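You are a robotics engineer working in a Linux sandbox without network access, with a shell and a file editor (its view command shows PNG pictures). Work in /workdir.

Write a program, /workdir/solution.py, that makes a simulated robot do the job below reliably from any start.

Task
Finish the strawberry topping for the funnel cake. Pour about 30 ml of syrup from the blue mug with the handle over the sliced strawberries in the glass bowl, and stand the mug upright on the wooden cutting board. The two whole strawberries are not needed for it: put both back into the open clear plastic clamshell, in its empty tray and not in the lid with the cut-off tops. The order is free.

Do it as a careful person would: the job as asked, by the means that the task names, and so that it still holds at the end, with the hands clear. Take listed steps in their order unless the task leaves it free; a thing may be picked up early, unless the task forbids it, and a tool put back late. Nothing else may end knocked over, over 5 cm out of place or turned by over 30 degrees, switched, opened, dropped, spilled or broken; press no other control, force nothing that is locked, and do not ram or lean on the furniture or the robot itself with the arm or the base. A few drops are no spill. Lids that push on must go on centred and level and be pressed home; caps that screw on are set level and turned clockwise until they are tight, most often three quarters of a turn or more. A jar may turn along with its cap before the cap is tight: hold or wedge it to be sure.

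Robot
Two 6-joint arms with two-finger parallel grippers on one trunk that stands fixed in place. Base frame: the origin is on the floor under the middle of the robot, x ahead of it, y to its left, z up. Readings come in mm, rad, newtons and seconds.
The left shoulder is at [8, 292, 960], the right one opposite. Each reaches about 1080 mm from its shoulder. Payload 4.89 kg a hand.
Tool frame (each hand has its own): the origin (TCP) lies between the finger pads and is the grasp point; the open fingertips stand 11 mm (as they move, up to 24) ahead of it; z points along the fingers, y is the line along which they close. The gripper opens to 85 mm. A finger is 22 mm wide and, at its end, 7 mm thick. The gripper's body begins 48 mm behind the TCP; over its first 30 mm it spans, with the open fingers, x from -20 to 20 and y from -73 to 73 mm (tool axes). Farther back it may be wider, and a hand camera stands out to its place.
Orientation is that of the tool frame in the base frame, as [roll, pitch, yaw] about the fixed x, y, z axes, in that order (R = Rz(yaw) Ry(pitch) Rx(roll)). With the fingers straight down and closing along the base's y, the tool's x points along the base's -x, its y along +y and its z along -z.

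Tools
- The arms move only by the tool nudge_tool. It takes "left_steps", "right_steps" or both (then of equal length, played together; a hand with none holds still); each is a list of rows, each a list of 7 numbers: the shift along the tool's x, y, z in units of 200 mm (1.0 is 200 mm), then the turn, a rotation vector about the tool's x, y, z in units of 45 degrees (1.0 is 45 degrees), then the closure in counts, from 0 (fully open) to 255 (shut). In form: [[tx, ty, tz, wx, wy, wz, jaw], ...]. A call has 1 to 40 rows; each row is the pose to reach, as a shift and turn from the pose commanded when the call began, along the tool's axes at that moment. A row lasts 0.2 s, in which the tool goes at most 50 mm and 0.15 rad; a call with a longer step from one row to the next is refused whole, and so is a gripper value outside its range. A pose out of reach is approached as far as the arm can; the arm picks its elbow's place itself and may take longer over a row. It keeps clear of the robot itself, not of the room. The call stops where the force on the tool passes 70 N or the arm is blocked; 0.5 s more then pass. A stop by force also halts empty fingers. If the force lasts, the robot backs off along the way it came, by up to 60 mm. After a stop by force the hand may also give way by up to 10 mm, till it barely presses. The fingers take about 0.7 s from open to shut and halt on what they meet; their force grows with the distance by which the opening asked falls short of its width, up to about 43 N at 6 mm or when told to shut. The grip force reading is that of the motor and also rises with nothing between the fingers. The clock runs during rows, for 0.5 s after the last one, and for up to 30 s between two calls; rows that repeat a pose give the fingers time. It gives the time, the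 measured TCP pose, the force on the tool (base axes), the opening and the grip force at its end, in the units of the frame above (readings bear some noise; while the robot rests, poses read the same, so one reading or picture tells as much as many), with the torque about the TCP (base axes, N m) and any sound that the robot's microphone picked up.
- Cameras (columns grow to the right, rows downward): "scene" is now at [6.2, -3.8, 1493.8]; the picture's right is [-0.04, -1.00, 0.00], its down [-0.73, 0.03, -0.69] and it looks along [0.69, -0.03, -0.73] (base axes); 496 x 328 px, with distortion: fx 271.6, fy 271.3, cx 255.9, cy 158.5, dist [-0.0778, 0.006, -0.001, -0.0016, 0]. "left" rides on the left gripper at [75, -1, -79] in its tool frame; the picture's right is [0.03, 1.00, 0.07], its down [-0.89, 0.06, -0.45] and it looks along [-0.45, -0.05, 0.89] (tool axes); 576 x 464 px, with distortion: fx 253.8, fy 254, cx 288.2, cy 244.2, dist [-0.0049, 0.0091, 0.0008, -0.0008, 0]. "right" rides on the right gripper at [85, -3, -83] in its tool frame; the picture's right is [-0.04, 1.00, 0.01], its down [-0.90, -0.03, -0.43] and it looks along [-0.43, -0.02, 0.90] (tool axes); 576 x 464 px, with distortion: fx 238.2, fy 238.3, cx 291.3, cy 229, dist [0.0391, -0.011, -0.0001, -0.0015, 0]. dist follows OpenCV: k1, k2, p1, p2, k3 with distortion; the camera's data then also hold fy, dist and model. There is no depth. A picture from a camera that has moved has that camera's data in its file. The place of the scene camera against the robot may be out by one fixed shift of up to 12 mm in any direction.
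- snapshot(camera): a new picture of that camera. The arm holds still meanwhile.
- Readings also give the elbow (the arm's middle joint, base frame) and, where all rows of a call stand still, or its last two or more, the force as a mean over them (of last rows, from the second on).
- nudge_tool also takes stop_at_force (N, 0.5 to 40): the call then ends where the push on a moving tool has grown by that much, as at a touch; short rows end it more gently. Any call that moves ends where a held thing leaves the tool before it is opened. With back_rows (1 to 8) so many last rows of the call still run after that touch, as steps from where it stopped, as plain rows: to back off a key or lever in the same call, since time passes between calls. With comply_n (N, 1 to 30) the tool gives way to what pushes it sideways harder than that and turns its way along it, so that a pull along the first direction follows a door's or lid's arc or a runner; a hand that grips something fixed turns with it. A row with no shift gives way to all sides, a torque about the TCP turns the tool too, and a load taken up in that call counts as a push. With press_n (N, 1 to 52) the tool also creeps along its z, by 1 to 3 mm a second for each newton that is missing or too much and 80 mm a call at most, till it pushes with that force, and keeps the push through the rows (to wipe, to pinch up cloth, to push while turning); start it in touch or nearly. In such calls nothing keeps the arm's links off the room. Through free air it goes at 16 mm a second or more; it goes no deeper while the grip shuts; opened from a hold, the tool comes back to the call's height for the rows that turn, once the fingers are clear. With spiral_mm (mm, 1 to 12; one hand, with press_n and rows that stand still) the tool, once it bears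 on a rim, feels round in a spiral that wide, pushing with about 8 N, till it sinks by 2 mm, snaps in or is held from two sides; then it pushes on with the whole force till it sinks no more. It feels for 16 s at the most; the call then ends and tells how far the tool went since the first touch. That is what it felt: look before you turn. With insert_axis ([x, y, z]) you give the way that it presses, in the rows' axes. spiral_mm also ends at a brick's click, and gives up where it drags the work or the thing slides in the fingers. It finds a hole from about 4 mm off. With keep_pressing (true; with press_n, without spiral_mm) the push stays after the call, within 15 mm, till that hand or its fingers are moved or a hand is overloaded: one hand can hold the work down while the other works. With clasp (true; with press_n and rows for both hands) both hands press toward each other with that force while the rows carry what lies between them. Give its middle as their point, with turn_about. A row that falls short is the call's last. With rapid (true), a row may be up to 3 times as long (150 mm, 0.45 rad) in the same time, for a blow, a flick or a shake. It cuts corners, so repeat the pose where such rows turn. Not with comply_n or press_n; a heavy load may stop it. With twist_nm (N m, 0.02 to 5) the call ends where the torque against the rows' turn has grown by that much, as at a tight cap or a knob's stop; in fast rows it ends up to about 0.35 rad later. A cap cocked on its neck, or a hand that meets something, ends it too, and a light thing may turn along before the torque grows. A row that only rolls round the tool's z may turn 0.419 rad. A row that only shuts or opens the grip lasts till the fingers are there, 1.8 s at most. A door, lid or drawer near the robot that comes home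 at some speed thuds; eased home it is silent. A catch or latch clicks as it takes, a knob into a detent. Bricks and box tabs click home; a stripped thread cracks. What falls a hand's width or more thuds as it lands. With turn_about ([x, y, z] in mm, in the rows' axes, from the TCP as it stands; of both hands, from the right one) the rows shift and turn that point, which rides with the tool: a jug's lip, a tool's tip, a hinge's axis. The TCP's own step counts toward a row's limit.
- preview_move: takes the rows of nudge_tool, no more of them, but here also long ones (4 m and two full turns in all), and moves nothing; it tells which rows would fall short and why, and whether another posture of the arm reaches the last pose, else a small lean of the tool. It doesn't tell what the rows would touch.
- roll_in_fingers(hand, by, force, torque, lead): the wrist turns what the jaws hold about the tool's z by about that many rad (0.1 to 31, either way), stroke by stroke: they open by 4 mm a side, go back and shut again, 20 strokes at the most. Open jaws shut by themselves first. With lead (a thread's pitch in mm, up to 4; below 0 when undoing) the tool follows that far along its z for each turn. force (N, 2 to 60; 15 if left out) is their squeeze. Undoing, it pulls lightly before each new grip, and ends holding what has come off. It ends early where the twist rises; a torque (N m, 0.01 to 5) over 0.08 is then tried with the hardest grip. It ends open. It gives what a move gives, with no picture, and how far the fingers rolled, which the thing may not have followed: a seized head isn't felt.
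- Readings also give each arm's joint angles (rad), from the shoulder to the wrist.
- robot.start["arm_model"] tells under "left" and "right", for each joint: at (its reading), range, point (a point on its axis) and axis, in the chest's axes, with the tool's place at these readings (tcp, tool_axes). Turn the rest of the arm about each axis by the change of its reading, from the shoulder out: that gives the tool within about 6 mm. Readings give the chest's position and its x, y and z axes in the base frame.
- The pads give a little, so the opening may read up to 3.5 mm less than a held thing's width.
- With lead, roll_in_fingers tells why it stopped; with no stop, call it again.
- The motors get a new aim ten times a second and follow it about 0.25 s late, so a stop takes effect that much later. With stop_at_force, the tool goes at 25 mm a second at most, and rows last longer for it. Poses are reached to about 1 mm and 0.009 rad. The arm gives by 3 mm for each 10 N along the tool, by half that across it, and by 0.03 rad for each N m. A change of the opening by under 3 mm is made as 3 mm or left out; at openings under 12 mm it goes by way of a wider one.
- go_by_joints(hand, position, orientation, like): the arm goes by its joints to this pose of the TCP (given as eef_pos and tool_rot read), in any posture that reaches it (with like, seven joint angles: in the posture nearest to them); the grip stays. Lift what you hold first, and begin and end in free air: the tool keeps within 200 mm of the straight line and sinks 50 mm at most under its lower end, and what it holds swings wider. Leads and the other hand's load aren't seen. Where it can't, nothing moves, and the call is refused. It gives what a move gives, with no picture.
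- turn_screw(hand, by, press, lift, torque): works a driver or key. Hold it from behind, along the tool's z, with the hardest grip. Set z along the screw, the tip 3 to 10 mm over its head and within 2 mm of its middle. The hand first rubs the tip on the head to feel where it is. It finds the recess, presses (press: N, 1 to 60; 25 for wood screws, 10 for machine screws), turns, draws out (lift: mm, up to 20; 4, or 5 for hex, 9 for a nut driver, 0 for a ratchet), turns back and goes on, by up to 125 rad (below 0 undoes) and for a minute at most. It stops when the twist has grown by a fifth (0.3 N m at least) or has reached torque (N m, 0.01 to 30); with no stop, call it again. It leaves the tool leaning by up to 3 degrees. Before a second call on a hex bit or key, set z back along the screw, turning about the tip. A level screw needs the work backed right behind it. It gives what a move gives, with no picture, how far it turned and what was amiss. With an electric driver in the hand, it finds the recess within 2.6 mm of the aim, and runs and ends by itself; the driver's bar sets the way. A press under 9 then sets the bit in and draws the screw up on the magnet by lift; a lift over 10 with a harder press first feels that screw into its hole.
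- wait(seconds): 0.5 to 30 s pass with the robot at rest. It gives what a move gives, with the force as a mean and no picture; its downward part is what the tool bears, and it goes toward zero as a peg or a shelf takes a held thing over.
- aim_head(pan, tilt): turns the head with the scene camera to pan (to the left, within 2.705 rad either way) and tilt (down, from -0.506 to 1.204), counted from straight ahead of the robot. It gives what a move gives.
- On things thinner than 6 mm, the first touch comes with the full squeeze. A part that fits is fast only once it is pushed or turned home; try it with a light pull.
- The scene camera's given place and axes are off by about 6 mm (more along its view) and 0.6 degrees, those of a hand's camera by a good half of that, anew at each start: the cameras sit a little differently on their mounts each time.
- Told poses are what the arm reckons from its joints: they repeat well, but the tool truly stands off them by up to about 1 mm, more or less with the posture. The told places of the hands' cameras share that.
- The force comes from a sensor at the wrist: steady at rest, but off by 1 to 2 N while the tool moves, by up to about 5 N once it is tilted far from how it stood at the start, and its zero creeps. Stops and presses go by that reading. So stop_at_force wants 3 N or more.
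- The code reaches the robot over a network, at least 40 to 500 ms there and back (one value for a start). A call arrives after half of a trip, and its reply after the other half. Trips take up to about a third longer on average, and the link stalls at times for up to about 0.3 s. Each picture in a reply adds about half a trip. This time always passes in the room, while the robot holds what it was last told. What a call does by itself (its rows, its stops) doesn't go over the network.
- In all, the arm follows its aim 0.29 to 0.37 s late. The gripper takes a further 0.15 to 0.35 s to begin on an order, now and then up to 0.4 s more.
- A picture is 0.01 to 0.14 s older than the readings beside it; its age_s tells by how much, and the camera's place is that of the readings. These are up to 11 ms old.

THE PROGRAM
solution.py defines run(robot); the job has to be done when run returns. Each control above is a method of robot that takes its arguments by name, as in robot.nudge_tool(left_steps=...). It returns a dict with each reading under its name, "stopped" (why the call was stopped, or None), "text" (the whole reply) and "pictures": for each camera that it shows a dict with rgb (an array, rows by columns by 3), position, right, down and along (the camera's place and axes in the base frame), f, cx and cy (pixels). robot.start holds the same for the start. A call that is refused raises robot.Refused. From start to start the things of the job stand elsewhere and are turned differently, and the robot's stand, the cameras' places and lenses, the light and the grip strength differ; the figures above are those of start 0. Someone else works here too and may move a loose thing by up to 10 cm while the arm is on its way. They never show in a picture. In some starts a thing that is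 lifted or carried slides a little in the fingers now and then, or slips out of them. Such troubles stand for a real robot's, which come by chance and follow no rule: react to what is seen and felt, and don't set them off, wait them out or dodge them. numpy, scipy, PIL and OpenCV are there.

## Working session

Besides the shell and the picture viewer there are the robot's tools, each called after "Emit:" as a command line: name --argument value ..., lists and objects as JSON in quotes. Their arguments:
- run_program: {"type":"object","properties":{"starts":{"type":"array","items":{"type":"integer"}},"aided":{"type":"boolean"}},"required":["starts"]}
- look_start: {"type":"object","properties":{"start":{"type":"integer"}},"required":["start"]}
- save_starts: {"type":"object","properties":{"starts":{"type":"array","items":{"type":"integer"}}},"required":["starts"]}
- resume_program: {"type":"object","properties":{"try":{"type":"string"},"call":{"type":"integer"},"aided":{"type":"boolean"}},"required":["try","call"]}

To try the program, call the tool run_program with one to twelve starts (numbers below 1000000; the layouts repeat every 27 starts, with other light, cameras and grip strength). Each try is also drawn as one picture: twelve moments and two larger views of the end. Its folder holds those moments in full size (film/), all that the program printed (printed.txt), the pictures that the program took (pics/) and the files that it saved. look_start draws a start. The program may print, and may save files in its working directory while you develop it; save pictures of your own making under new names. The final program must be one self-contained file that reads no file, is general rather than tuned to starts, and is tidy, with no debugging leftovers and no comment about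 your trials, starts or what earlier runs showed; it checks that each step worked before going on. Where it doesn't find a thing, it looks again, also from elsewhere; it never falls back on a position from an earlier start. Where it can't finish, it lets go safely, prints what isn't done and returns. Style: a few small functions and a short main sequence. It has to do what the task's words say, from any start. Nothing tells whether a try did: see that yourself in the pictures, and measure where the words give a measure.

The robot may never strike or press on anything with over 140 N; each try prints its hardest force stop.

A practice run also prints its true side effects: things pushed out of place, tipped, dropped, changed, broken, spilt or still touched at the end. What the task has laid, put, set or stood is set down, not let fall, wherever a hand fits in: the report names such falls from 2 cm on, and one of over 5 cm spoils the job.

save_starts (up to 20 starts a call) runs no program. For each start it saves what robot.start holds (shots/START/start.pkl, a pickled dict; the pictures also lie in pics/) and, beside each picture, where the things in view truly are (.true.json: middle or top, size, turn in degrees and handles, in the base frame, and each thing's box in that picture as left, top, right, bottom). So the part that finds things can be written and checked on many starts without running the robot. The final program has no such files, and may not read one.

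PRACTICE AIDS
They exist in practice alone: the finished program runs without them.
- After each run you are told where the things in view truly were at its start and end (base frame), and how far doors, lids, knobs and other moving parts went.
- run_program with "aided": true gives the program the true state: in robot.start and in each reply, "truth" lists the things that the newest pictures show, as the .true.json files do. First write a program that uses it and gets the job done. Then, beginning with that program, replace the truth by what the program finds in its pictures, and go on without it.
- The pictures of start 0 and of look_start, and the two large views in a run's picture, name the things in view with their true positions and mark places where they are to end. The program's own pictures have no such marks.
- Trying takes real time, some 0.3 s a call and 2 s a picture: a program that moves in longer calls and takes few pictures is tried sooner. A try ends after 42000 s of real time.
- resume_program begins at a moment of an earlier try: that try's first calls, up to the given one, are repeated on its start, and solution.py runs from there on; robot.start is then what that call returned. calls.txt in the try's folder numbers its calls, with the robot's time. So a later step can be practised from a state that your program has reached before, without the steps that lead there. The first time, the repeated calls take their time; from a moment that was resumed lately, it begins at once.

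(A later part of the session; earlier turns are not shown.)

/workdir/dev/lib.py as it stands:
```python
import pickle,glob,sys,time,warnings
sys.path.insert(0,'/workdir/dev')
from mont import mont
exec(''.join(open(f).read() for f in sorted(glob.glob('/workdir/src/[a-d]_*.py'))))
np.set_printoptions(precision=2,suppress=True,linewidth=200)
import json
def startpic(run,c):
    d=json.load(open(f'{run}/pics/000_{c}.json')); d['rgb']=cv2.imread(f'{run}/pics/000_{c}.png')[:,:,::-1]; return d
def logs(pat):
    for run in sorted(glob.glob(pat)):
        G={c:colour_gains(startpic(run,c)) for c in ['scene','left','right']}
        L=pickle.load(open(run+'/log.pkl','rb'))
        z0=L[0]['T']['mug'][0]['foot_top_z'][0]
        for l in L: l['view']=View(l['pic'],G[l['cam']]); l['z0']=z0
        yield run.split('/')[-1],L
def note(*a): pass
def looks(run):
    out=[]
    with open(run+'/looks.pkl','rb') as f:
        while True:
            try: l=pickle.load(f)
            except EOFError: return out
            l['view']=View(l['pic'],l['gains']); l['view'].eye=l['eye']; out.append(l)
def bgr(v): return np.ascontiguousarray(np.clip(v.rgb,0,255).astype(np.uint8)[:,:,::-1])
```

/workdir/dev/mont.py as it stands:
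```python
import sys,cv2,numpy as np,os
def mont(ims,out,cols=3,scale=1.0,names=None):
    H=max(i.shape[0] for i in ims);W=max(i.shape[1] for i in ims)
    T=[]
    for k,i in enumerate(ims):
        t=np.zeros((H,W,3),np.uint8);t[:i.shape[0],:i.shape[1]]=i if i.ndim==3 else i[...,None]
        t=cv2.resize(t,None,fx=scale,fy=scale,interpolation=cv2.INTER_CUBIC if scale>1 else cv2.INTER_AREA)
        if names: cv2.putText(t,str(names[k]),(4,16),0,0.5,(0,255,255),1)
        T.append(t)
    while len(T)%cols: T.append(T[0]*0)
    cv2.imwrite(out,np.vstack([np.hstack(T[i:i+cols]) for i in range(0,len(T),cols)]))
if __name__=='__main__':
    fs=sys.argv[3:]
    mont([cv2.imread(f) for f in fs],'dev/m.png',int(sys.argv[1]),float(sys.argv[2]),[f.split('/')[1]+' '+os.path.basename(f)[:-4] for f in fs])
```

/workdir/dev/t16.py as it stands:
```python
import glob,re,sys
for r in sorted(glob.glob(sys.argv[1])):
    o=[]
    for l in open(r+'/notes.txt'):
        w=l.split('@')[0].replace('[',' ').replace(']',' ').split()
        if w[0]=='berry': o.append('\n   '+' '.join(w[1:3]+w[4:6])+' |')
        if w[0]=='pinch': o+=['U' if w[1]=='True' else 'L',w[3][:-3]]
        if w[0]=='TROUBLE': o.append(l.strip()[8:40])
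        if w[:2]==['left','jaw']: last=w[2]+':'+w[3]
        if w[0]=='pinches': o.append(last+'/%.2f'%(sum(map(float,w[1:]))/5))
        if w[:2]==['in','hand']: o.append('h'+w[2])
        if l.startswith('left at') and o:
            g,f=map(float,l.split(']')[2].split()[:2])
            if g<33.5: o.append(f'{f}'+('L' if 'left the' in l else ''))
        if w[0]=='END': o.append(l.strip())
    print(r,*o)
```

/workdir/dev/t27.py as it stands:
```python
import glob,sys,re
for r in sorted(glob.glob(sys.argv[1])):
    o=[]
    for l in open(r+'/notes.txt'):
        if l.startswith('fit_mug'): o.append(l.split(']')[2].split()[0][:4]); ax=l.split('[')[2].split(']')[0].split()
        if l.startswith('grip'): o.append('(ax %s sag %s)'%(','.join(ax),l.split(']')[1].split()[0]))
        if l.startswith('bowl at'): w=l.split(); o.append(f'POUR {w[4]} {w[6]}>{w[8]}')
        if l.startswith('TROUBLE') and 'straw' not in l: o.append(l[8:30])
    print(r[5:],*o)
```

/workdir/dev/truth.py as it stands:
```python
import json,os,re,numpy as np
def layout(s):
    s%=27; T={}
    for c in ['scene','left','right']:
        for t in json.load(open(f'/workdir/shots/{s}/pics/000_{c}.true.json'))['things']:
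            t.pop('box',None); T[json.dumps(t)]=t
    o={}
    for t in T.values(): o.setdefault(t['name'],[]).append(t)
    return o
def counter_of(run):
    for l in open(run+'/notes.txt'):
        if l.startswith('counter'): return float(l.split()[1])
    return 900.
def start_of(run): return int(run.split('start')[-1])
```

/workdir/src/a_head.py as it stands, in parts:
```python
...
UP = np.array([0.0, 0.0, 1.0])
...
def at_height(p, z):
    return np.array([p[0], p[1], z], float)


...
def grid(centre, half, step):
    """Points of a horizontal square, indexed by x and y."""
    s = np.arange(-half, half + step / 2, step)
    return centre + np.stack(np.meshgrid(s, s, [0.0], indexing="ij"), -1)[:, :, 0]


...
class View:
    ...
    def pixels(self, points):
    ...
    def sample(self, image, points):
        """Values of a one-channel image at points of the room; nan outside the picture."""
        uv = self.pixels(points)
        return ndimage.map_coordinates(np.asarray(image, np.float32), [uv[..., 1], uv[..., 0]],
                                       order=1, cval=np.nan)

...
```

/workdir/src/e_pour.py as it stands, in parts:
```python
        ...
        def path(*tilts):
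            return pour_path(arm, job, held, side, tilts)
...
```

```bash
cd /workdir && cp -r src dev/src_v5 && python3 dev/t27.py 'runs/025*' | cut -c1-220; cat dev/t28.py; ls runs/025_start189/film; for r in runs/025*; do grep -h END $r/notes.txt; done | tr '\n' ' '
```

```text
025_start189 58.7 58.7 59.6 59.3 59.6 60.5 60.6 60.5 (ax 0.8,0.5 sag -0.0) 60.8 (ax 0.4,0.1 sag -0.13) POUR 1.01 60.54>66.13 68.7 (ax 0.4,0.2 sag -0.33) 67.4
025_start190 58.6 58.4 58.8 58.6 58.6 59.4 59.7 59.8 (ax 0.4,-0.1 sag 0.03) 58.3 (ax 1.,0.3 sag 0.29) POUR 1.01 60.15>65.7 66.6 (ax 0.4,0.3 sag 0.24) 66.2
025_start191 55.2 55.1 53.8 53.2 53.6 54.5 54.5 54.2 (ax 0.7,-0.6 sag 0.0) 54.5 (ax 0.6,-0.3 sag -0.09) POUR 1.01 57.62>62.97 60.9 (ax 1.1,0.2 sag 0.45) 61.6
025_start193 58.3 58.3 58.2 57.9 58.0 58.2 58.3 57.8 (ax -0.1,-0.4 sag -0.14) 57.2 (ax 0.,-0.1 sag 0.19) POUR 1.01 59.93>65.46 66.9 (ax -0.3,0.2 sag 0.06) 66.2
025_start195 55.0 55.2 54.6 54.4 54.5 55.1 55.0 55.0 (ax 0.3,-0.5 sag -0.04) 55.0 (ax -0.1,-0.8 sag -0.14) POUR 1.01 57.93>63.29 61.1 (ax -0.7,-3. sag -2.63) POUR 1.01 61.77>63.47 64.3 (ax -0.7,-2.2 sag -4.59) 62.9
025_start196 48.2 48.4 48.6 48.3 48.4 48.4 48.4 48.5 (ax -0.1,-0.1 sag -0.22) 48.7 (ax 0.,-0.1 sag -0.32) POUR 1.01 54.13>59.3 56.4 (ax -0.2,0.5 sag 0.38) 56.9
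025_start197 51.9 51.9 52.3 52.1 52.1 52.0 52.0 52.1 (ax 0.1,-0.5 sag -0.22) 52.5 (ax -0.1,-0.8 sag -0.79) POUR 1.01 56.23>61.49 59.8 (ax -0.9,-0.2 sag -0.17) 59.6
025_start198 53.8 53.8 54.3 54.1 53.9 55.1 55.0 55.1 (ax 0.6,-0.6 sag -0.32) 55.1 (ax 0.3,-0.7 sag -0.19) POUR 1.01 57.33>62.65 62.1 (ax 0.3,-0.5 sag -0.26) 61.4
025_start199 57.3 58.2 56.2 56.1 56.3 56.1 56.1 56.0 (ax 0.2,0.2 sag -0.3) 55.4 (ax 0.6,0.5 sag -0.03) POUR 1.01 59.38>64.86 64.8 (ax 0.5,0.4 sag -0.06) 66.1
025_start202 60.6 60.5 60.2 60.4 60.6 60.2 60.5 60.4 (ax -0.3,-0.4 sag -0.22) 60.9 (ax 0.4,-0.5 sag -0.19) POUR 1.01 61.39>67.07 69.3 (ax -0.3,-0.2 sag -0.05) 68.6
025_start204 55.0 54.8 53.7 52.5 52.9 53.2 53.8 54.0 (ax -0.6,-0.2 sag -0.05) 54.1 (ax -0.8,-0.5 sag -0.14) POUR 1.01 57.34>62.66 62.7 (ax -0.9,0.4 sag 0.4) 62.1
025_start205 58.8 58.6 57.9 58.1 58.1 57.1 57.0 57.2 (ax 0.1,0.8 sag 0.21) 56.3 (ax 0.1,0.3 sag 0.02) POUR 1.01 60.06>65.61 67.6 (ax -0.5,0.7 sag 0.15) 67.0
from lib import *
from truth import *
ims=[];names=[]
for r in sys.argv[1:]:
    run='runs/'+r; L=looks(run); T=layout(start_of(run)); z=counter_of(run)
    bowl=at_height(T['glass bowl'][0]['centre'],z+25); after=False; ks=[]
    for l in open(run+'/notes.txt'):
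        if l.startswith('bowl at'): after=True
        if l.startswith('LOOK') and after: ks.append((int(l.split()[1]),l.split('@')[1].split('/')[0]))
    n=0
    for k,t in ks:
        v=L[k]['view']; uv=v.pixels(bowl)
        if 40<uv[0]<536 and 40<uv[1]<330 and n<6:
            g=grid(bowl,150,1.0)[::-1,::-1]; n+=1
            im=np.stack([np.nan_to_num(v.sample(v.rgb[...,c],g)) for c in (2,1,0)],-1).clip(0,255).astype(np.uint8)
            ims.append(np.ascontiguousarray(im));names.append(f'{run[5:]} {k} {t}')
mont(ims,'dev/m.png',6,1.0,names)
00_0s.png
01_20s.png
02_40s.png
03_59s.png
04_75s.png
05_97s.png
06_118s.png
07_143s.png
08_169s.png
09_198s.png
10_234s.png
11_271s.png
END @271s/73min END @275s/72min END @263s/73min END @278s/77min END @331s/99min END @262s/69min END @240s/68min END @266s/74min END @250s/70min END @266s/72min END @253s/72min END @336s/87min 
```

View /workdir/runs/025_start199/film.png

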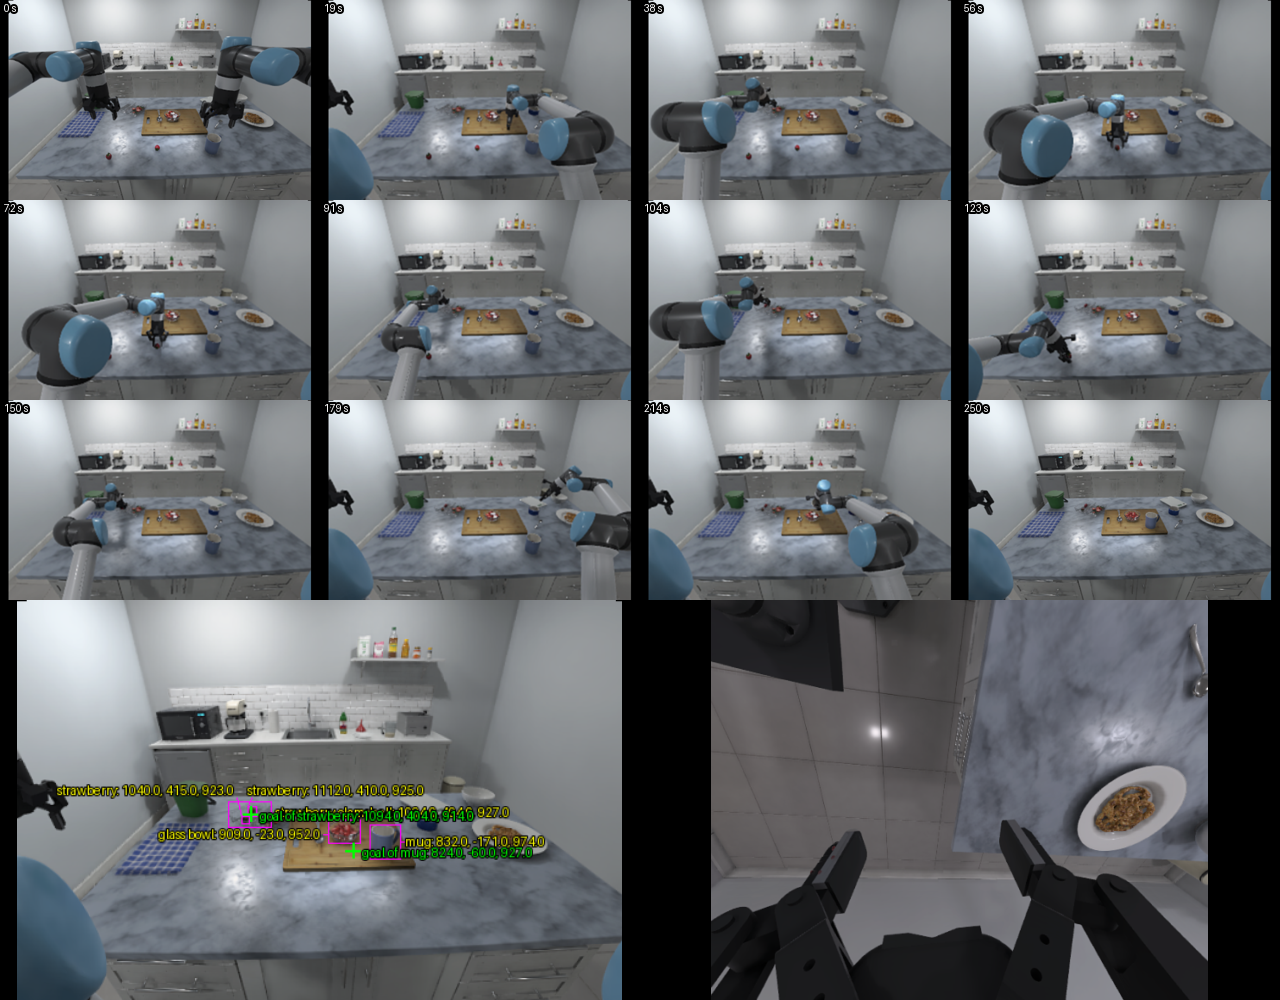

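```bash
cd /workdir && cat > dev/t37.py <<'E'
from lib import *
# last view that shows the bowl after pouring, and last view of the tray, for each run
ims=[];names=[]
def crop(v,c,half):
    g=grid(c,half,half/120)[::-1,::-1]
    im=np.stack([np.nan_to_num(v.sample(v.rgb[...,k],g)) for k in (2,1,0)],-1)
    return np.ascontiguousarray((im*1.3).clip(0,255).astype(np.uint8))
def vec(l): return np.array(l.split('[')[1].split(']')[0].split(),float)
for run in sorted(glob.glob(sys.argv[1])):
    L=looks(run); after=False; ks=[]
    for l in open(run+'/notes.txt'):
        if l.startswith('LOOK'):
            k=int(l.split()[1])
            if after: ks.append(k)
        if l.startswith('bowl at'): after=True
        elif l.startswith('bowl') and not after: bowl=vec(l)-15*UP
        if l.startswith('tray ['): tray=vec(l); kt=k
    ims.append(crop(L[kt]['view'],tray+15*UP,150)); names.append(run[9:])
    ks=[k for k in ks if 40<L[k]['view'].pixels(bowl)[0]<536 and 40<L[k]['view'].pixels(bowl)[1]<330]
    ims.append(crop(L[ks[-1]]['view'],bowl,120)); names.append(f'{ks[-1]}/{len(L)-1}')
mont(ims,'dev/m.png',6,1.0,names)
E
python3 dev/t37.py 'runs/025*'; python3 dev/t16.py 'runs/025*' | cut -c1-130 | grep -v '^runs' | cut -d'|' -f2; grep -v '^left\|^option' runs/025_start195/notes.txt | tail -32 | cut -c1-170
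```

```text
 L 90 30.4:30.4/0.12 29.7:29.7/0.40 0.2 0.2 h1.0 0.1 h1.0 0.3 h1.0 0.5 0.2 
 U 89 26.:26.5/0.22 0.2 0.2 h0.99 0.1 h1.0 0.7 h1.0 0.6 0.4 END @271s/73min
 L 90 30.4:30.4/0.00 29.7:29.6/0.36 0.2 0.1 h1.0 0.4 h1.0 0.4 h1.0 0.0 0.3 
 U 88 26.:26.4/0.32 0.8 0.2 h1.0 0.1 h1.0 0.4 h1.0 0.3 0.3 END @275s/72min
 U 91 26.:26.8/1.06 0.5 0.7 h0.9 0.6 h0.94 0.2 h0.94 0.7 0.9 
 L 89 30.4:30.4/0.02 29.7:29.6/0.28 0.3 0.0 h0.97 0.3 h1.0 0.3 h1.0 0.1 0.3 END @263s/73min
 U 88 26.:26.4/0.32 0.2 0.4 h1.0 0.1 h0.88 0.7 h0.98 0.1 0.7 
 L 89 30.4:30.4/0.06 29.7:29.6/0.42 0.5 0.0 h1.0 0.2 h1.0 0.5 h1.0 0.1 0.5 END @278s/77min
 L 91 30.4:30.4/0.06 29.7:29.7/0.48 0.4 0.6 h1.0 0.1 h0.97 0.3 h1.0 0.7 0.4 
 U 90 26.:26.5/0.32 0.3 0.3 h0.94 0.4 h0.87 0.2 h1.0 0.0 0.8 END @331s/99min
 L 88 30.4:30.4/0.12 29.7:29.6/0.48 0.5 0.8 h0.98 0.9 h0.96 0.1 h0.95 0.3 0.4 
 U 89 26.:26.5/0.22 0.4 0.3 h0.74 0.8 h0.74 0.2 h0.75 0.1 0.2 END @262s/69min
 L 8 30.4:30.4/0.06 29.7:29.6/0.50 0.2 0.2 h1.0 0.5 h1.0 0.1 h1.0 0.7 0.3 
 U 89 26.:26.4/0.42 0.0 0.1 h0.74 0.2 h0.71 0.5 h0.74 0.3 0.2 END @240s/68min
 U 89 26.:26.4/0.28 0.3 0.2 h0.97 0.6 h0.99 0.1 h1.0 0.4 0.2 
 L 89 30.4:30.4/0.02 29.7:29.6/0.32 0.2 0.1 h0.97 0.2 h0.97 0.1 h0.97 0.1 0.7 END @266s/74min
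 L 90 30.4:30.4/0.04 29.7:29.6/0.38 0.7 0.4 h1.0 0.3 h1.0 0.2 h0.97 0.1 0.3 
 U 89 26.:26.8/0.82 1.1 1.1 h0.96 1.8 h1.0 0.8 h1.0 0.9 0.6 END @250s/70min
 U 8 26.:26.4/0.18 25.4:26.0/1.18 1.2 1.5 h0.75 1.8 h1.0 0.9 h0.92 1.1 1.4 
 L 89 30.4:30.4/0.02 29.7:29.6/0.44 0.4 0.8 h1.0 0.3 h1.0 0.9 h1.0 0.2 0.1 END @266s/72min
 U 90 26.:26.9/0.80 0.5 1.0 h0.87 0.9 h0.85 1.5 h1.0 0.6 1.3 
 L 88 30.4:30.1/0.10 29.7:30.1/0.04 29.:29.1/0.42 0.3 0.5 h1.0 0.4 h1.0 0.2 h1.0 0.4 0.1 END @253s/72mi
 L 89 30.4:30.4/0.04 29.7:29.5/0.32 0.5 0.7 h1.0 0.1 h1.0 0.3 h1.0 0.5 0.1 
 U 89 26.:26.4/0.26 0.6 0.2 h1.0 0.7 h1.0 0.2 h1.0 0.0 0.2 END @336s/87min
bowl [ 862.9 -130.5  971.8] [-2.6  7.   0. ] @264s/43min
right at [ 904.  -173.4 1039.2] err [ 0.3 -0.5 -0.8] 79.1 38.6 [0.154, 0.688, 0.0, 1.215, 2.597, 1.651, 1.733] [0.9, -1.3, -2.4] None @270s/45min
LOOK 33 [] @270s/45min
bowl [ 860.8 -144.6  971.8] [ -2.2 -14.1   0. ] @270s/45min
bowl at ready side 1.01 brim 57.93 tilt 63.29 @270s/45min
right at [ 901.3 -170.2 1033.9] err [ 0.2 -0.1  0.2] 79.1 38.7 [0.201, 0.71, 0.0, 1.292, 2.833, 1.81, 1.642] [2.1, -0.9, -2.1] None @280s/51min
right at [ 900.4 -169.7 1035. ] err [-0.3 -0.1  0.1] 79.1 38.5 [0.211, 0.714, 0.0, 1.297, 2.857, 1.843, 1.63] [2.8, -0.8, -2.0] None @285s/59min
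right at [ 774.1 -255.9 1056.4] err [ 0.3 -0.   0.3] 79.1 38.4 [-0.154, 0.45, 0.0, 1.367, 1.895, 0.967, 1.709] [-0.1, 0.2, -3.7] None @292s/68min
LOOK 34 [] @292s/69min
fit_mug [ 774.2 -257.1 1081. ] [-0.7 -3. ] 61.16 82 118 @292s/69min
grip [-0.6  0.3 -0.1] -2.63 ml 115.5 @292s/69min
bowl [ 870.2 -134.3  971.8] [ 7.3 -3.8  0. ] @292s/69min
right at [ 901.4 -171.9 1038. ] err [-0.8  1.1  0.1] 79.1 38.8 [0.183, 0.695, 0.0, 1.229, 2.648, 1.751, 1.717] [1.5, -1.4, -2.5] None @298s/73min
LOOK 35 [] @298s/73min
bowl [ 870.7 -142.7  971.8] [  7.7 -12.2   0. ] @298s/73min
bowl at ready side 1.01 brim 61.77 tilt 63.47 @298s/73min
right at [ 899.8 -171.5 1034.9] err [ 0.1 -1.1 -0.4] 79.1 38.8 [0.222, 0.721, 0.0, 1.286, 2.848, 1.89, 1.639] [2.4, -1.4, -2.0] None @307s/82min
right at [ 773.7 -256.3 1056.2] err [0.5 0.6 0. ] 79.1 38.2 [-0.14, 0.45, 0.0, 1.353, 1.888, 1.014, 1.719] [-0.2, 0.1, -3.4] None @313s/88min
LOOK 36 [] @313s/89min
fit_mug [ 773.6 -256.6 1078.4] [-0.7 -2.2] 64.34 83 109 @313s/89min
grip [-2.1  0.   1.8] -4.59 ml 103.2 @313s/89min
bowl [ 872.5 -131.1  971.8] [ 9.5 -0.6  0. ] @313s/89min
right at [ 779.4 -267.5 1056. ] err [-0.9 -0.  -0.2] 79.1 38.2 [-0.145, 0.468, 0.0, 1.312, 1.85, 1.045, 1.71] [-0.4, 0.2, -3.6] None @315s/90min
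right at [ 780.1 -267.1 1004.7] err [0.7 0.4 0.1] 79.1 37.9 [-0.145, 0.503, 0.0, 1.395, 1.969, 1.045, 1.71] [-0.1, -0.8, -3.4] None @318s/92min
right at [ 779.7 -267.1  995.4] err [-0.4  0.  10.8] 79.1 38.4 [-0.145, 0.508, 0.0, 1.412, 1.991, 1.047, 1.71] [-0.3, -0.3, -1.0] stopped in row 10 (right hand): the forc
right jaw [85] 85.1 0.1 @323s/94min
right at [ 780.1 -267.5 1065. ] err [ 0.3 -0.3 -0.4] 85.1 0.0 [-0.145, 0.464, 0.0, 1.293, 1.831, 1.047, 1.71] [-0.1, -0.7, 0.2] None @325s/95min
right at [ 775.3 -286.5 1059.3] err [ 0.  -0.   0.5] 85.1 0.1 [-0.201, 0.449, 0.0, 1.354, 1.848, 0.958, 1.651] [-0.4, 0.3, 0.5] None @326s/96min
LOOK 37 [] @326s/96min
fit_mug [ 780.1 -265.9 1016.8] [-0.1 -0.2] 62.96 120 113 @326s/96min
right at [ 400.1 -599.4 1250. ] err [0.1 0.6 0. ] 85.1 0.1 [-0.845, -0.267, 0.0, 1.52, 1.251, 1.567, 0.497] [-0.5, -0.4, 0.3] None @331s/99min
END @331s/99min
```

View /workdir/dev/m.png

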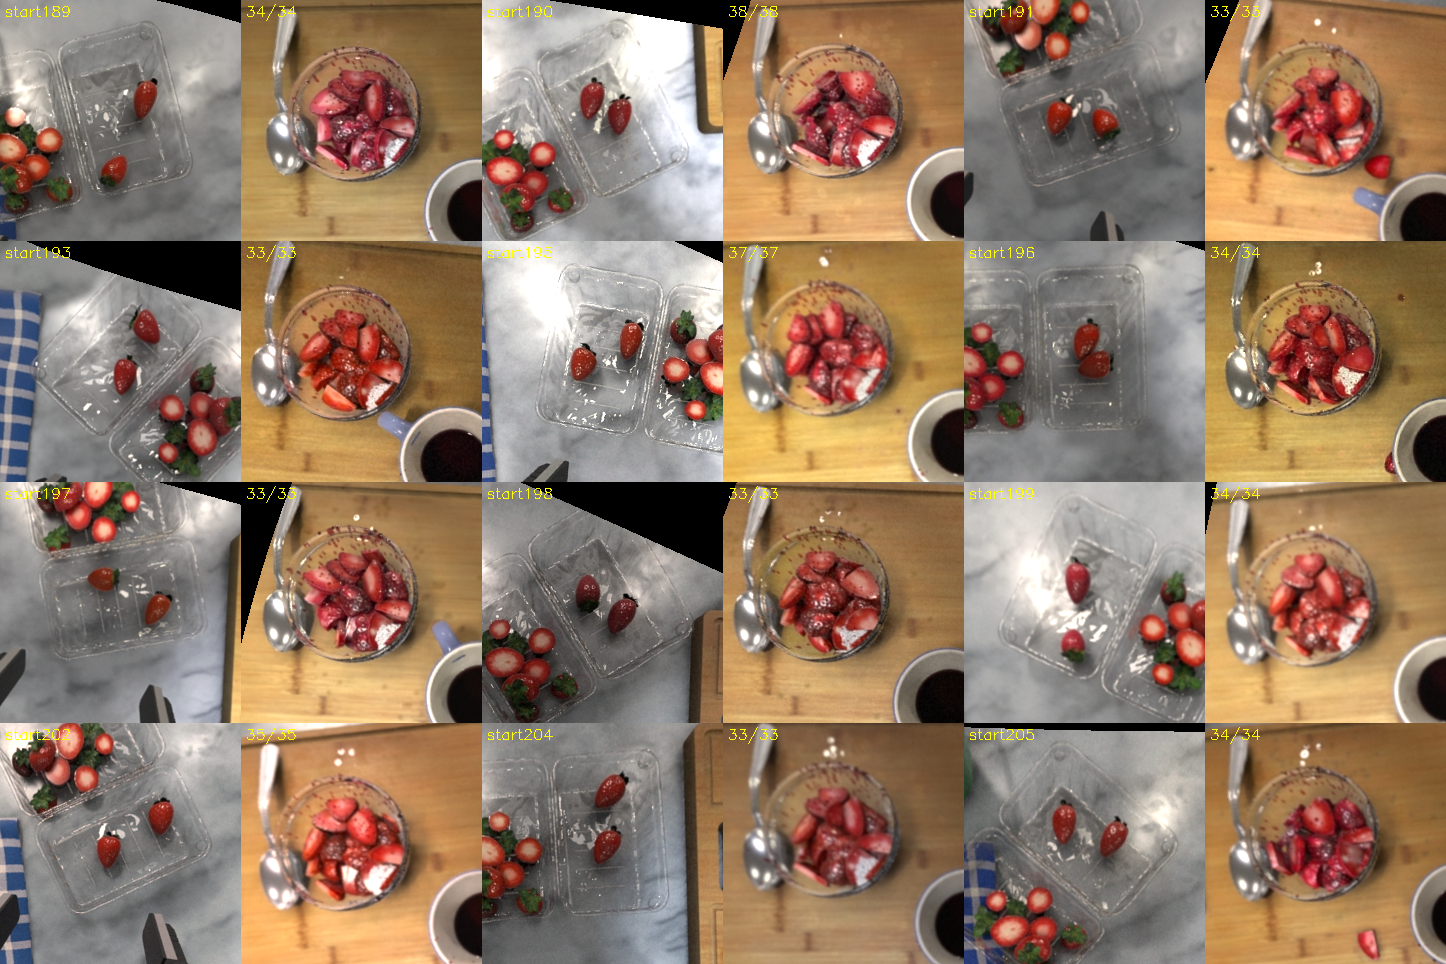

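```bash
cd /workdir && python3 dev/t28.py 025_start191 025_start196 025_start205 025_start195 025_start189; grep -l "slice" runs/*/printed.txt | head; ls runs | cut -c1-3 | uniq -c | tr '\n' ' '; tail -22 runs/025_start191/calls.txt | cut -c1-200
```

```text
runs/003_start5/printed.txt
      1 002       1 003       1 004       1 005       4 006       1 007       2 008       2 009      12 010       2 011       1 012       8 013      12 014      12 015       1 016       1 017       1 018      12 019       1 020       1 021      12 022      12 023      12 024      12 025 210 214.8 s nudge_tool
211 217.8 s nudge_tool
212 217.9 s snapshot
213 219.7 s nudge_tool
214 222.4 s nudge_tool
215 222.5 s snapshot
216 222.9 s preview_move
217 223.0 s preview_move
218 227.3 s nudge_tool
219 227.4 s snapshot
220 236.5 s nudge_tool
221 241.6 s nudge_tool
222 248.2 s nudge_tool
223 248.3 s snapshot
224 249.5 s nudge_tool
225 252.5 s nudge_tool
226 255.2 s nudge_tool
227 256.8 s nudge_tool
228 258.7 s nudge_tool
229 259.7 s nudge_tool
230 259.8 s snapshot
231 262.9 s nudge_tool
```

View /workdir/dev/m.png

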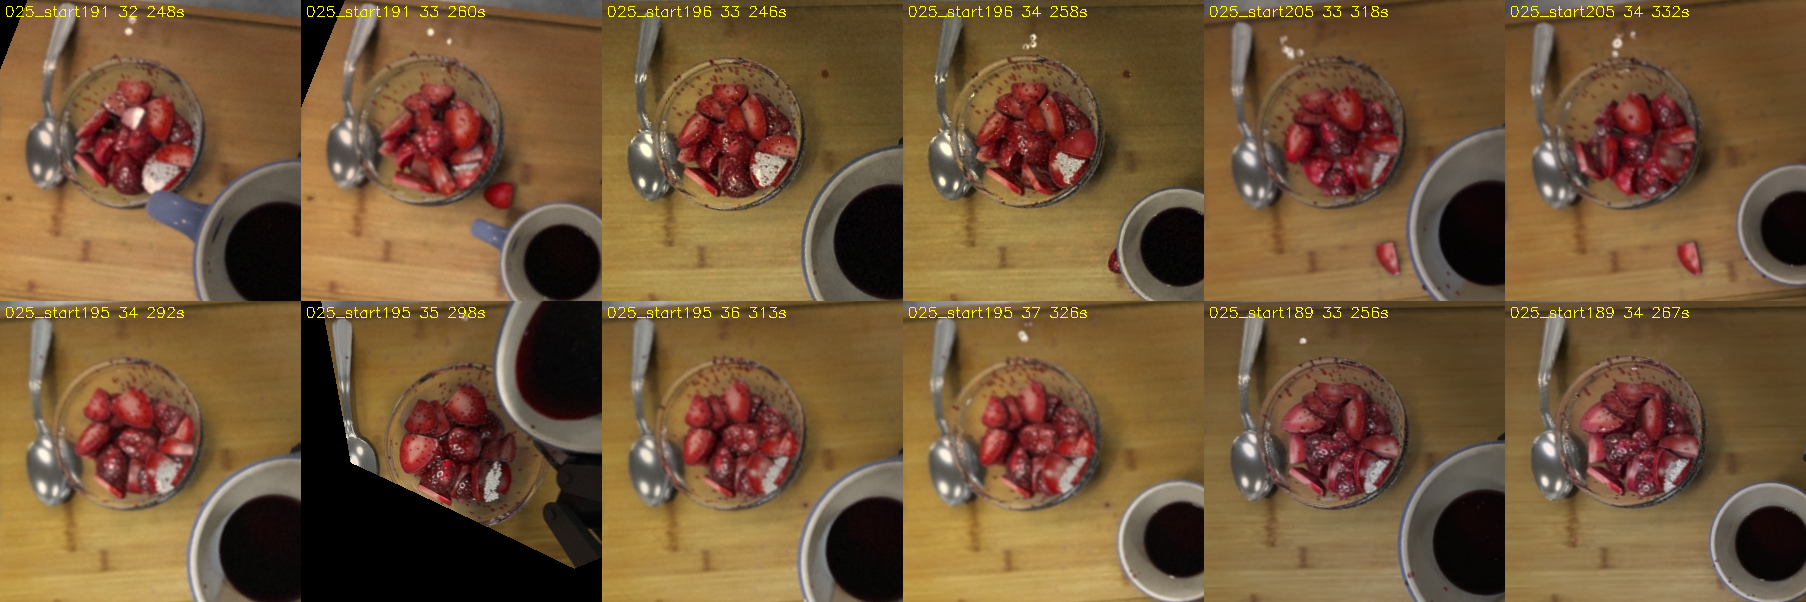

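```bash
cd /workdir && cat > dev/t38.py <<'E'
from lib import *
from truth import *
ims=[];names=[]
for r in sys.argv[1:]:
    run='runs/'+r; L=looks(run); T=layout(start_of(run)); z=counter_of(run)
    bowl=at_height(T['glass bowl'][0]['centre'],z+50); ks=[]; 
    for l in open(run+'/notes.txt'):
        if l.startswith('LOOK'): k=(int(l.split()[1]),l.split('@')[1].split('/')[0])
        if l.startswith('board') or l.startswith('bowl ['): ks.append(k)
    ks=[ks[0],ks[2]]+ks[4:7]+[k]
    for k,t in ks:
        v=L[k]['view']
        g=grid(bowl,110,0.8)[::-1,::-1]
        im=np.stack([np.nan_to_num(v.sample(v.rgb[...,c],g)) for c in (2,1,0)],-1).clip(0,255).astype(np.uint8)
        ims.append(np.ascontiguousarray(im));names.append(f'{run[5:]} {k} {t}')
mont(ims,'dev/m.png',6,1.0,names)
E
python3 dev/t38.py 025_start191 025_start196 025_start205 025_start189; cat dev/truth.py | head -30
```

```text
import json,os,re,numpy as np
def layout(s):
    s%=27; T={}
    for c in ['scene','left','right']:
        for t in json.load(open(f'/workdir/shots/{s}/pics/000_{c}.true.json'))['things']:
            t.pop('box',None); T[json.dumps(t)]=t
    o={}
    for t in T.values(): o.setdefault(t['name'],[]).append(t)
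    return o
def counter_of(run):
    for l in open(run+'/notes.txt'):
        if l.startswith('counter'): return float(l.split()[1])
    return 900.
def start_of(run): return int(run.split('start')[-1])
```

View /workdir/dev/m.png

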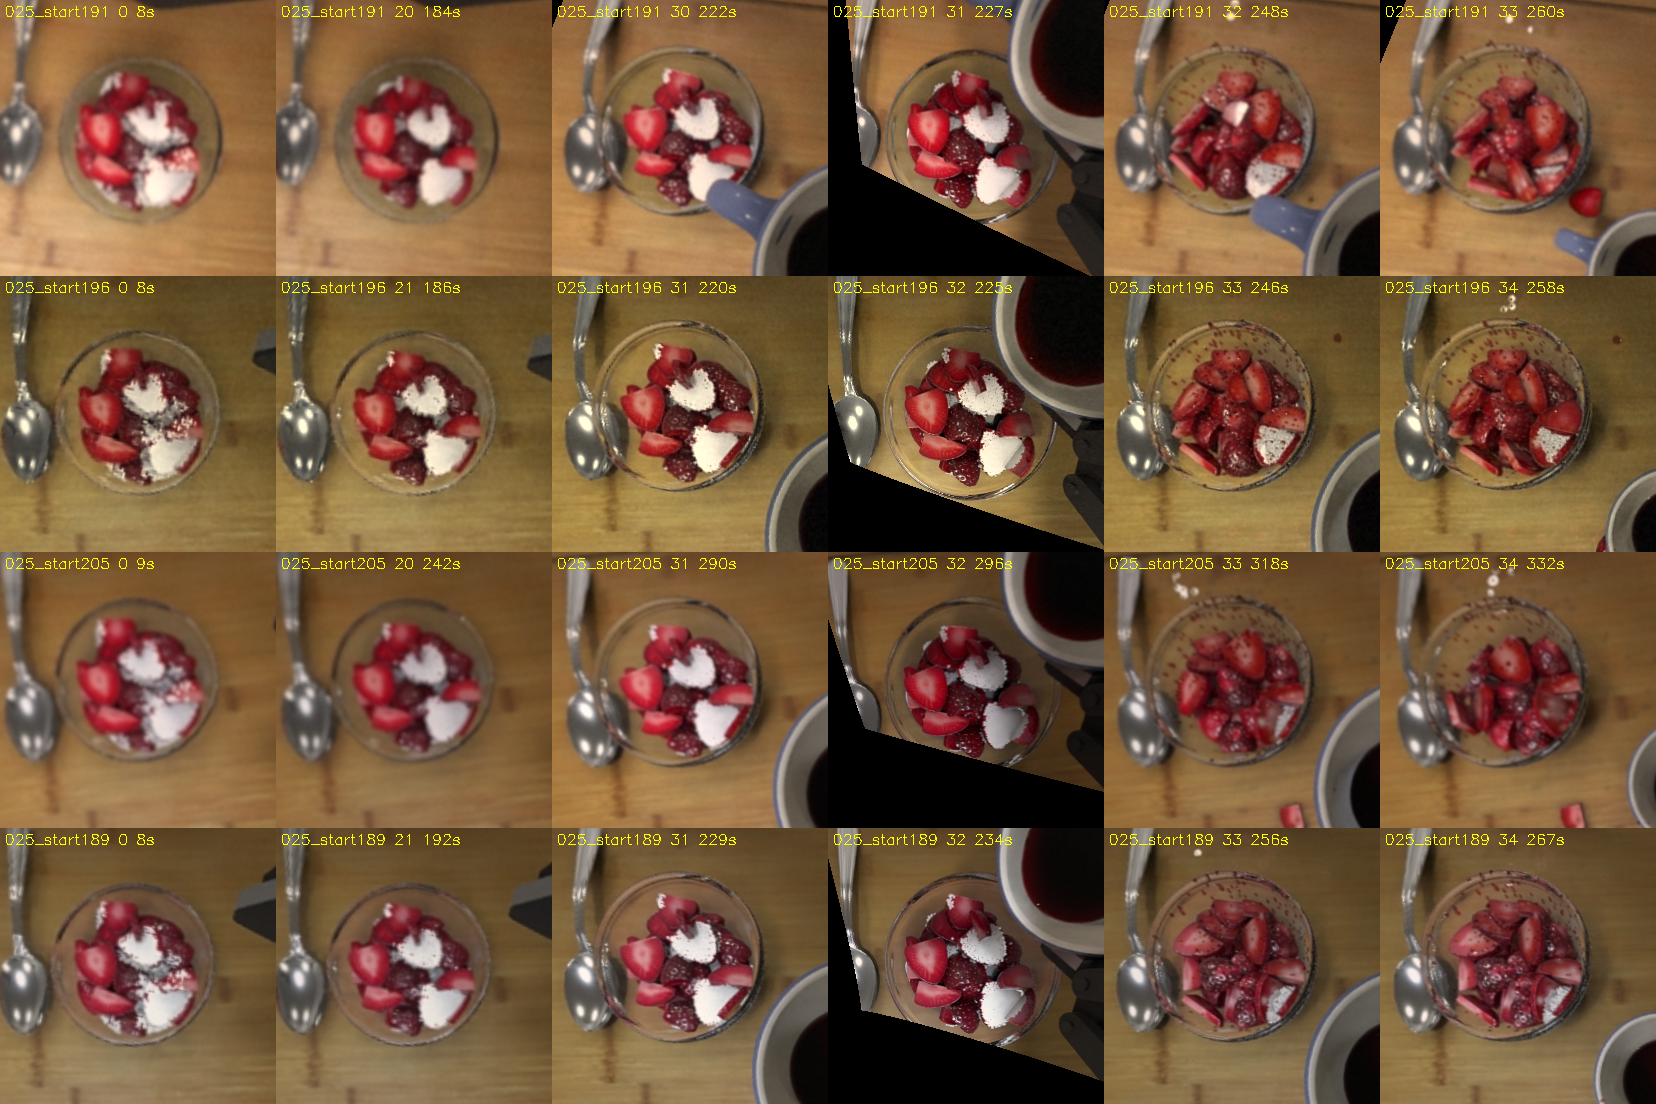

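```bash
cd /workdir && cat > dev/t39.py <<'E'
from lib import *
from truth import *
# view after the mug was first stood on the board
ims=[];names=[]
for run in sorted(sum((glob.glob(a) for a in sys.argv[1:]),[])):
    try: L=looks(run)
    except Exception: continue
    T=layout(start_of(run)); z=counter_of(run)
    bowl=at_height(T['glass bowl'][0]['centre'],z+25); t0=None; opened=False; got=None
    for l in open(run+'/notes.txt'):
        t=l.split('@')[1].split('s')[0] if '@' in l else '0'
        if l.startswith('bowl at') and t0 is None: t0=float(t)
        if t0 is not None and l.startswith('right jaw'): opened=True
        if l.startswith('LOOK') and opened: got=int(l.split()[1]),float(t)-t0; break
    if not got: continue
    v=L[got[0]]['view']; g=grid(bowl,170,1.7)[::-1,::-1]
    im=np.stack([np.nan_to_num(v.sample(v.rgb[...,c],g)) for c in (2,1,0)],-1).clip(0,255).astype(np.uint8)
    ims.append(np.ascontiguousarray(im));names.append(f'{run[5:]} +{got[1]:.0f}')
mont(ims,'dev/m.png',8,1.0,names)
E
python3 dev/t39.py 'runs/01[0345]*'; ls runs/016* runs/017* runs/018* | head -40; tail -30 runs/016*/solution.py
```

```text
runs/016_start82:
calls.txt
film
film.png
printed.txt
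solution.py

runs/017_start82:
calls.txt
film
film.png
g0.png
g1.png
g2.png
pics
printed.txt
solution.py

runs/018_start82:
calls.txt
film
film.png
g0.png
g1.png
pics
printed.txt
solution.py
import numpy as np, cv2
def J(g): return int(round(3*(85-g)))
class G:
    def __init__(s,robot): s.r=robot; s.t=robot.start['time_s']; s.n=0
    def rep(s,tag,d,text=False):
        print(tag,'->',d['left_finger_gap'],d['left_gripper_force'],'dt %.1f'%(d['time_s']-s.t),d['stopped'] or '', d['text'][:int(text)] if text else ''); s.t=d['time_s']; s.d=d; return d
    def jaw(s,*gs,text=False,move=0,**k):
        s.j=J(gs[-1])
        return s.rep([round(g,1) for g in (gs if len(gs)<5 else (gs[0],len(gs),gs[-1]))],s.r.nudge_tool(left_steps=[[move*(i%2)/200,0,0,0,0,0,J(g)] for i,g in enumerate(gs)],**k),text)
    def wait(s,t=1): return s.rep('wait',s.r.wait(seconds=t))
    def up(s,mm,n=4): return s.rep('up %g'%mm,s.r.nudge_tool(left_steps=[[0,0,-mm*(i+1)/n/200,0,0,0,s.j] for i in range(n)]))
    def pic(s):
        p=s.r.snapshot(camera='left')['pictures']['left']; cv2.imwrite(f'g{s.n}.png',np.ascontiguousarray(p['rgb'][:,:,::-1])); s.n+=1
def run(robot):
    g=G(robot)
    g.jaw(50,text=900)
    for x in (49,48.33,47.67,45,44.33,43): g.jaw(x,text=0)
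    g.jaw(50)
    g.jaw(*np.arange(49.67,45.3,-1/3),text=300)
    g.jaw(50)
    g.jaw(*np.arange(49.67,45.3,-1/3),move=0.5,text=300)
    g.jaw(50)
    g.jaw(46,49,move=0.5)
    g.jaw(54)
    g.jaw(50,53,move=0.5,rapid=True)
    g.wait()
```

View /workdir/dev/m.png

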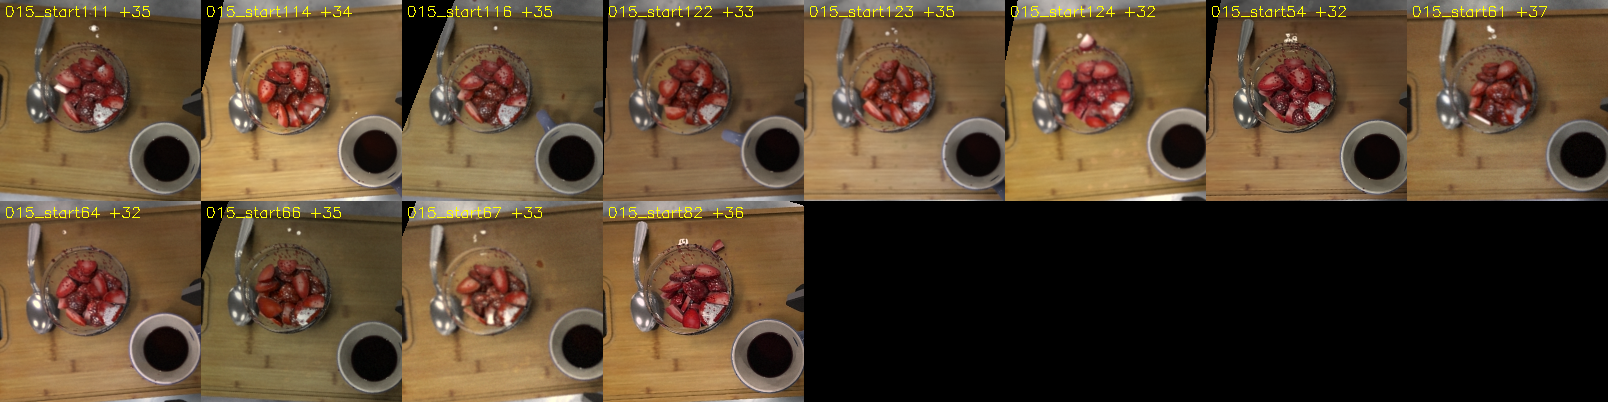

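Emit:
look_start --start 13

```text
time_s: 0.0
left_eef_pos: [350.1, 167.1, 1293.3]
left_tool_rot: [-3.142, 0.0, 3.141]
left_force: [0.0, 0.0, 0.0]
left_torque: [0.0, 0.0, 0.0]
left_finger_gap: 85.1
left_gripper_force: 0.1
left_joint angles: [0.361, -0.229, 0.0, 1.375, 1.145, 1.571, 0.361]
left_elbow: [-33.0, 447.0, 1374.1]
right_eef_pos: [348.9, -169.2, 1309.0]
right_tool_rot: [3.141, 0.0, -3.14]
right_force: [0.0, 0.0, 0.0]
right_torque: [0.0, 0.0, 0.0]
right_finger_gap: 85.1
right_gripper_force: 0.0
right_joint angles: [0.356, -0.218, 0.0, 1.323, 1.105, 1.571, 0.356]
right_elbow: [-28.0, -445.0, 1375.1]
chest position: [-0.0, -0.0, 960.2]
chest axes: [[1.0, 0.0003, 0.0], [-0.0003, 1.0, 0.0], [0.0, 0.0, 1.0]]
head pan, tilt: [-0.195, 0.595]
pictures: runs/026_start13/pics/000_scene.png, runs/026_start13/pics/000_right.png, runs/026_start13/pics/000_left.png
```

```bash
cd /workdir && python3 - <<'E'
import json
d=json.load(open('shots/13/pics/000_right.true.json'))
print({k:v for k,v in d.items() if k!='things'})
for t in d['things']: print(t)
E
grep -i slice runs/003_start5/printed.txt | cut -c1-300 | head -3
```

```text
{'time_s': 0.0}
{'name': 'mug', 'centre': [574.0, -522.0, 954.0], 'size': [116.0, 78.0, 95.0], 'yaw': -138.0, 'tilt': 0, 'foot_top_z': [906.0, 1001.0], 'handles': [[534.0, -558.0, 962.0]], 'box': [94, 252, 164, 307]}
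{'name': 'glass bowl', 'centre': [840.0, -111.0, 949.0], 'size': [126.0, 126.0, 50.0], 'yaw': -84.0, 'tilt': 0, 'foot_top_z': [924.0, 975.0], 'box': [299, 324, 349, 364]}
{'name': 'cutting board', 'top': [756.0, -149.0, 924.0], 'size': [320.0, 124.0], 'yaw': -84.0}
{'name': 'strawberry', 'centre': [541.0, -26.0, 919.0], 'size': [30.0, 27.0, 43.0], 'yaw': -84.0, 'tilt': 85, 'foot_top_z': [902.0, 935.0], 'box': [352, 224, 366, 242]}
{'name': 'strawberry clamshell', 'centre': [894.0, 346.0, 925.0], 'size': [120.0, 184.0, 37.0], 'yaw': 25.0, 'tilt': 0, 'foot_top_z': [906.0, 943.0], 'box': [457, 309, 526, 351]}
{'name': 'strawberry', 'centre': [485.0, 242.0, 927.0], 'size': [30.0, 27.0, 42.0], 'yaw': -176.0, 'tilt': 0, 'foot_top_z': [906.0, 948.0], 'box': [486, 195, 510, 211]}
[{'name': 'mug', 'centre': [448.0, -424.0, 956.0], 'size': [116.0, 78.0, 95.0], 'yaw': 157.0, 'tilt': 0, 'foot_top_z': [908.0, 1003.0], 'handles': [[399.0, -403.0, 964.0]]}, {'name': 'glass bowl', 'centre': [817.0, -209.0, 952.0], 'size': [126.0, 126.0, 50.0], 'yaw': -97.0, 'tilt': 0, 'foot_top_z': 
[{'name': 'mug', 'centre': [448.0, -424.0, 956.0], 'size': [116.0, 78.0, 95.0], 'yaw': 157.0, 'tilt': 0, 'foot_top_z': [908.0, 1003.0], 'handles': [[399.0, -403.0, 964.0]]}, {'name': 'glass bowl', 'centre': [817.0, -209.0, 952.0], 'size': [126.0, 126.0, 50.0], 'yaw': -97.0, 'tilt': 0, 'foot_top_z': 
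```

View /workdir/runs/026_start13/pics/000_scene.png

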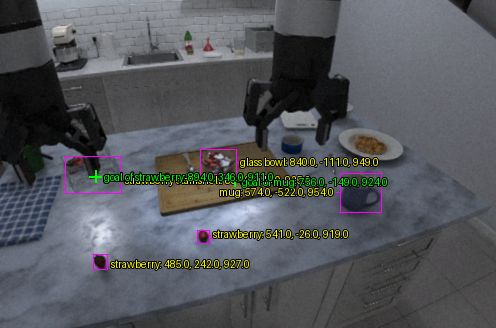

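```bash
cd /workdir && python3 - <<'E'
import json,glob
K={}
for f in glob.glob('shots/*/pics/*.true.json'):
    for t in json.load(open(f))['things']:
        K.setdefault(t['name'],set()).update(t)
for k,v in K.items(): print(k,sorted(v))
import sys; sys.path.insert(0,'dev')
from lib import *
L=looks('runs/024_start174')
for l in L[:4]:
    print(sum('slice' in t['name'] for t in l['truth']), [t for t in l['truth'] if 'slice' in t['name']][:2])
E
```

```text
mug ['box', 'centre', 'foot_top_z', 'handles', 'name', 'size', 'tilt', 'yaw']
glass bowl ['box', 'centre', 'foot_top_z', 'name', 'size', 'tilt', 'yaw']
cutting board ['name', 'size', 'top', 'yaw']
strawberry ['box', 'centre', 'foot_top_z', 'name', 'size', 'tilt', 'yaw']
strawberry clamshell ['box', 'centre', 'foot_top_z', 'name', 'size', 'tilt', 'yaw']
strawberry slice ['box', 'centre', 'foot_top_z', 'name', 'size', 'tilt', 'yaw']
teaspoon ['box', 'centre', 'foot_top_z', 'handles', 'name', 'size', 'tilt', 'yaw']
strawberry top ['box', 'centre', 'foot_top_z', 'name', 'size', 'tilt', 'yaw']
clamshell lid ['axis', 'box', 'centre', 'handles', 'moves', 'name', 'now', 'pivot', 'shut_open']
10 [{'name': 'strawberry slice', 'centre': [834.0, -165.0, 959.0], 'size': [29.0, 25.0, 8.0], 'yaw': -3.0, 'tilt': 41, 'foot_top_z': [944.0, 974.0]}, {'name': 'strawberry slice', 'centre': [838.0, -209.0, 965.0], 'size': [17.0, 30.0, 5.0], 'yaw': -124.0, 'tilt': 63, 'foot_top_z': [955.0, 976.0]}]
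10 [{'name': 'strawberry slice', 'centre': [838.0, -209.0, 965.0], 'size': [17.0, 30.0, 5.0], 'yaw': -124.0, 'tilt': 63, 'foot_top_z': [955.0, 976.0]}, {'name': 'strawberry slice', 'centre': [834.0, -165.0, 959.0], 'size': [29.0, 25.0, 8.0], 'yaw': -3.0, 'tilt': 41, 'foot_top_z': [944.0, 974.0]}]
0 []
8 [{'name': 'strawberry slice', 'centre': [838.0, -209.0, 965.0], 'size': [17.0, 30.0, 5.0], 'yaw': -124.0, 'tilt': 63, 'foot_top_z': [955.0, 976.0]}, {'name': 'strawberry slice', 'centre': [834.0, -165.0, 959.0], 'size': [29.0, 25.0, 8.0], 'yaw': -3.0, 'tilt': 41, 'foot_top_z': [944.0, 974.0]}]
```

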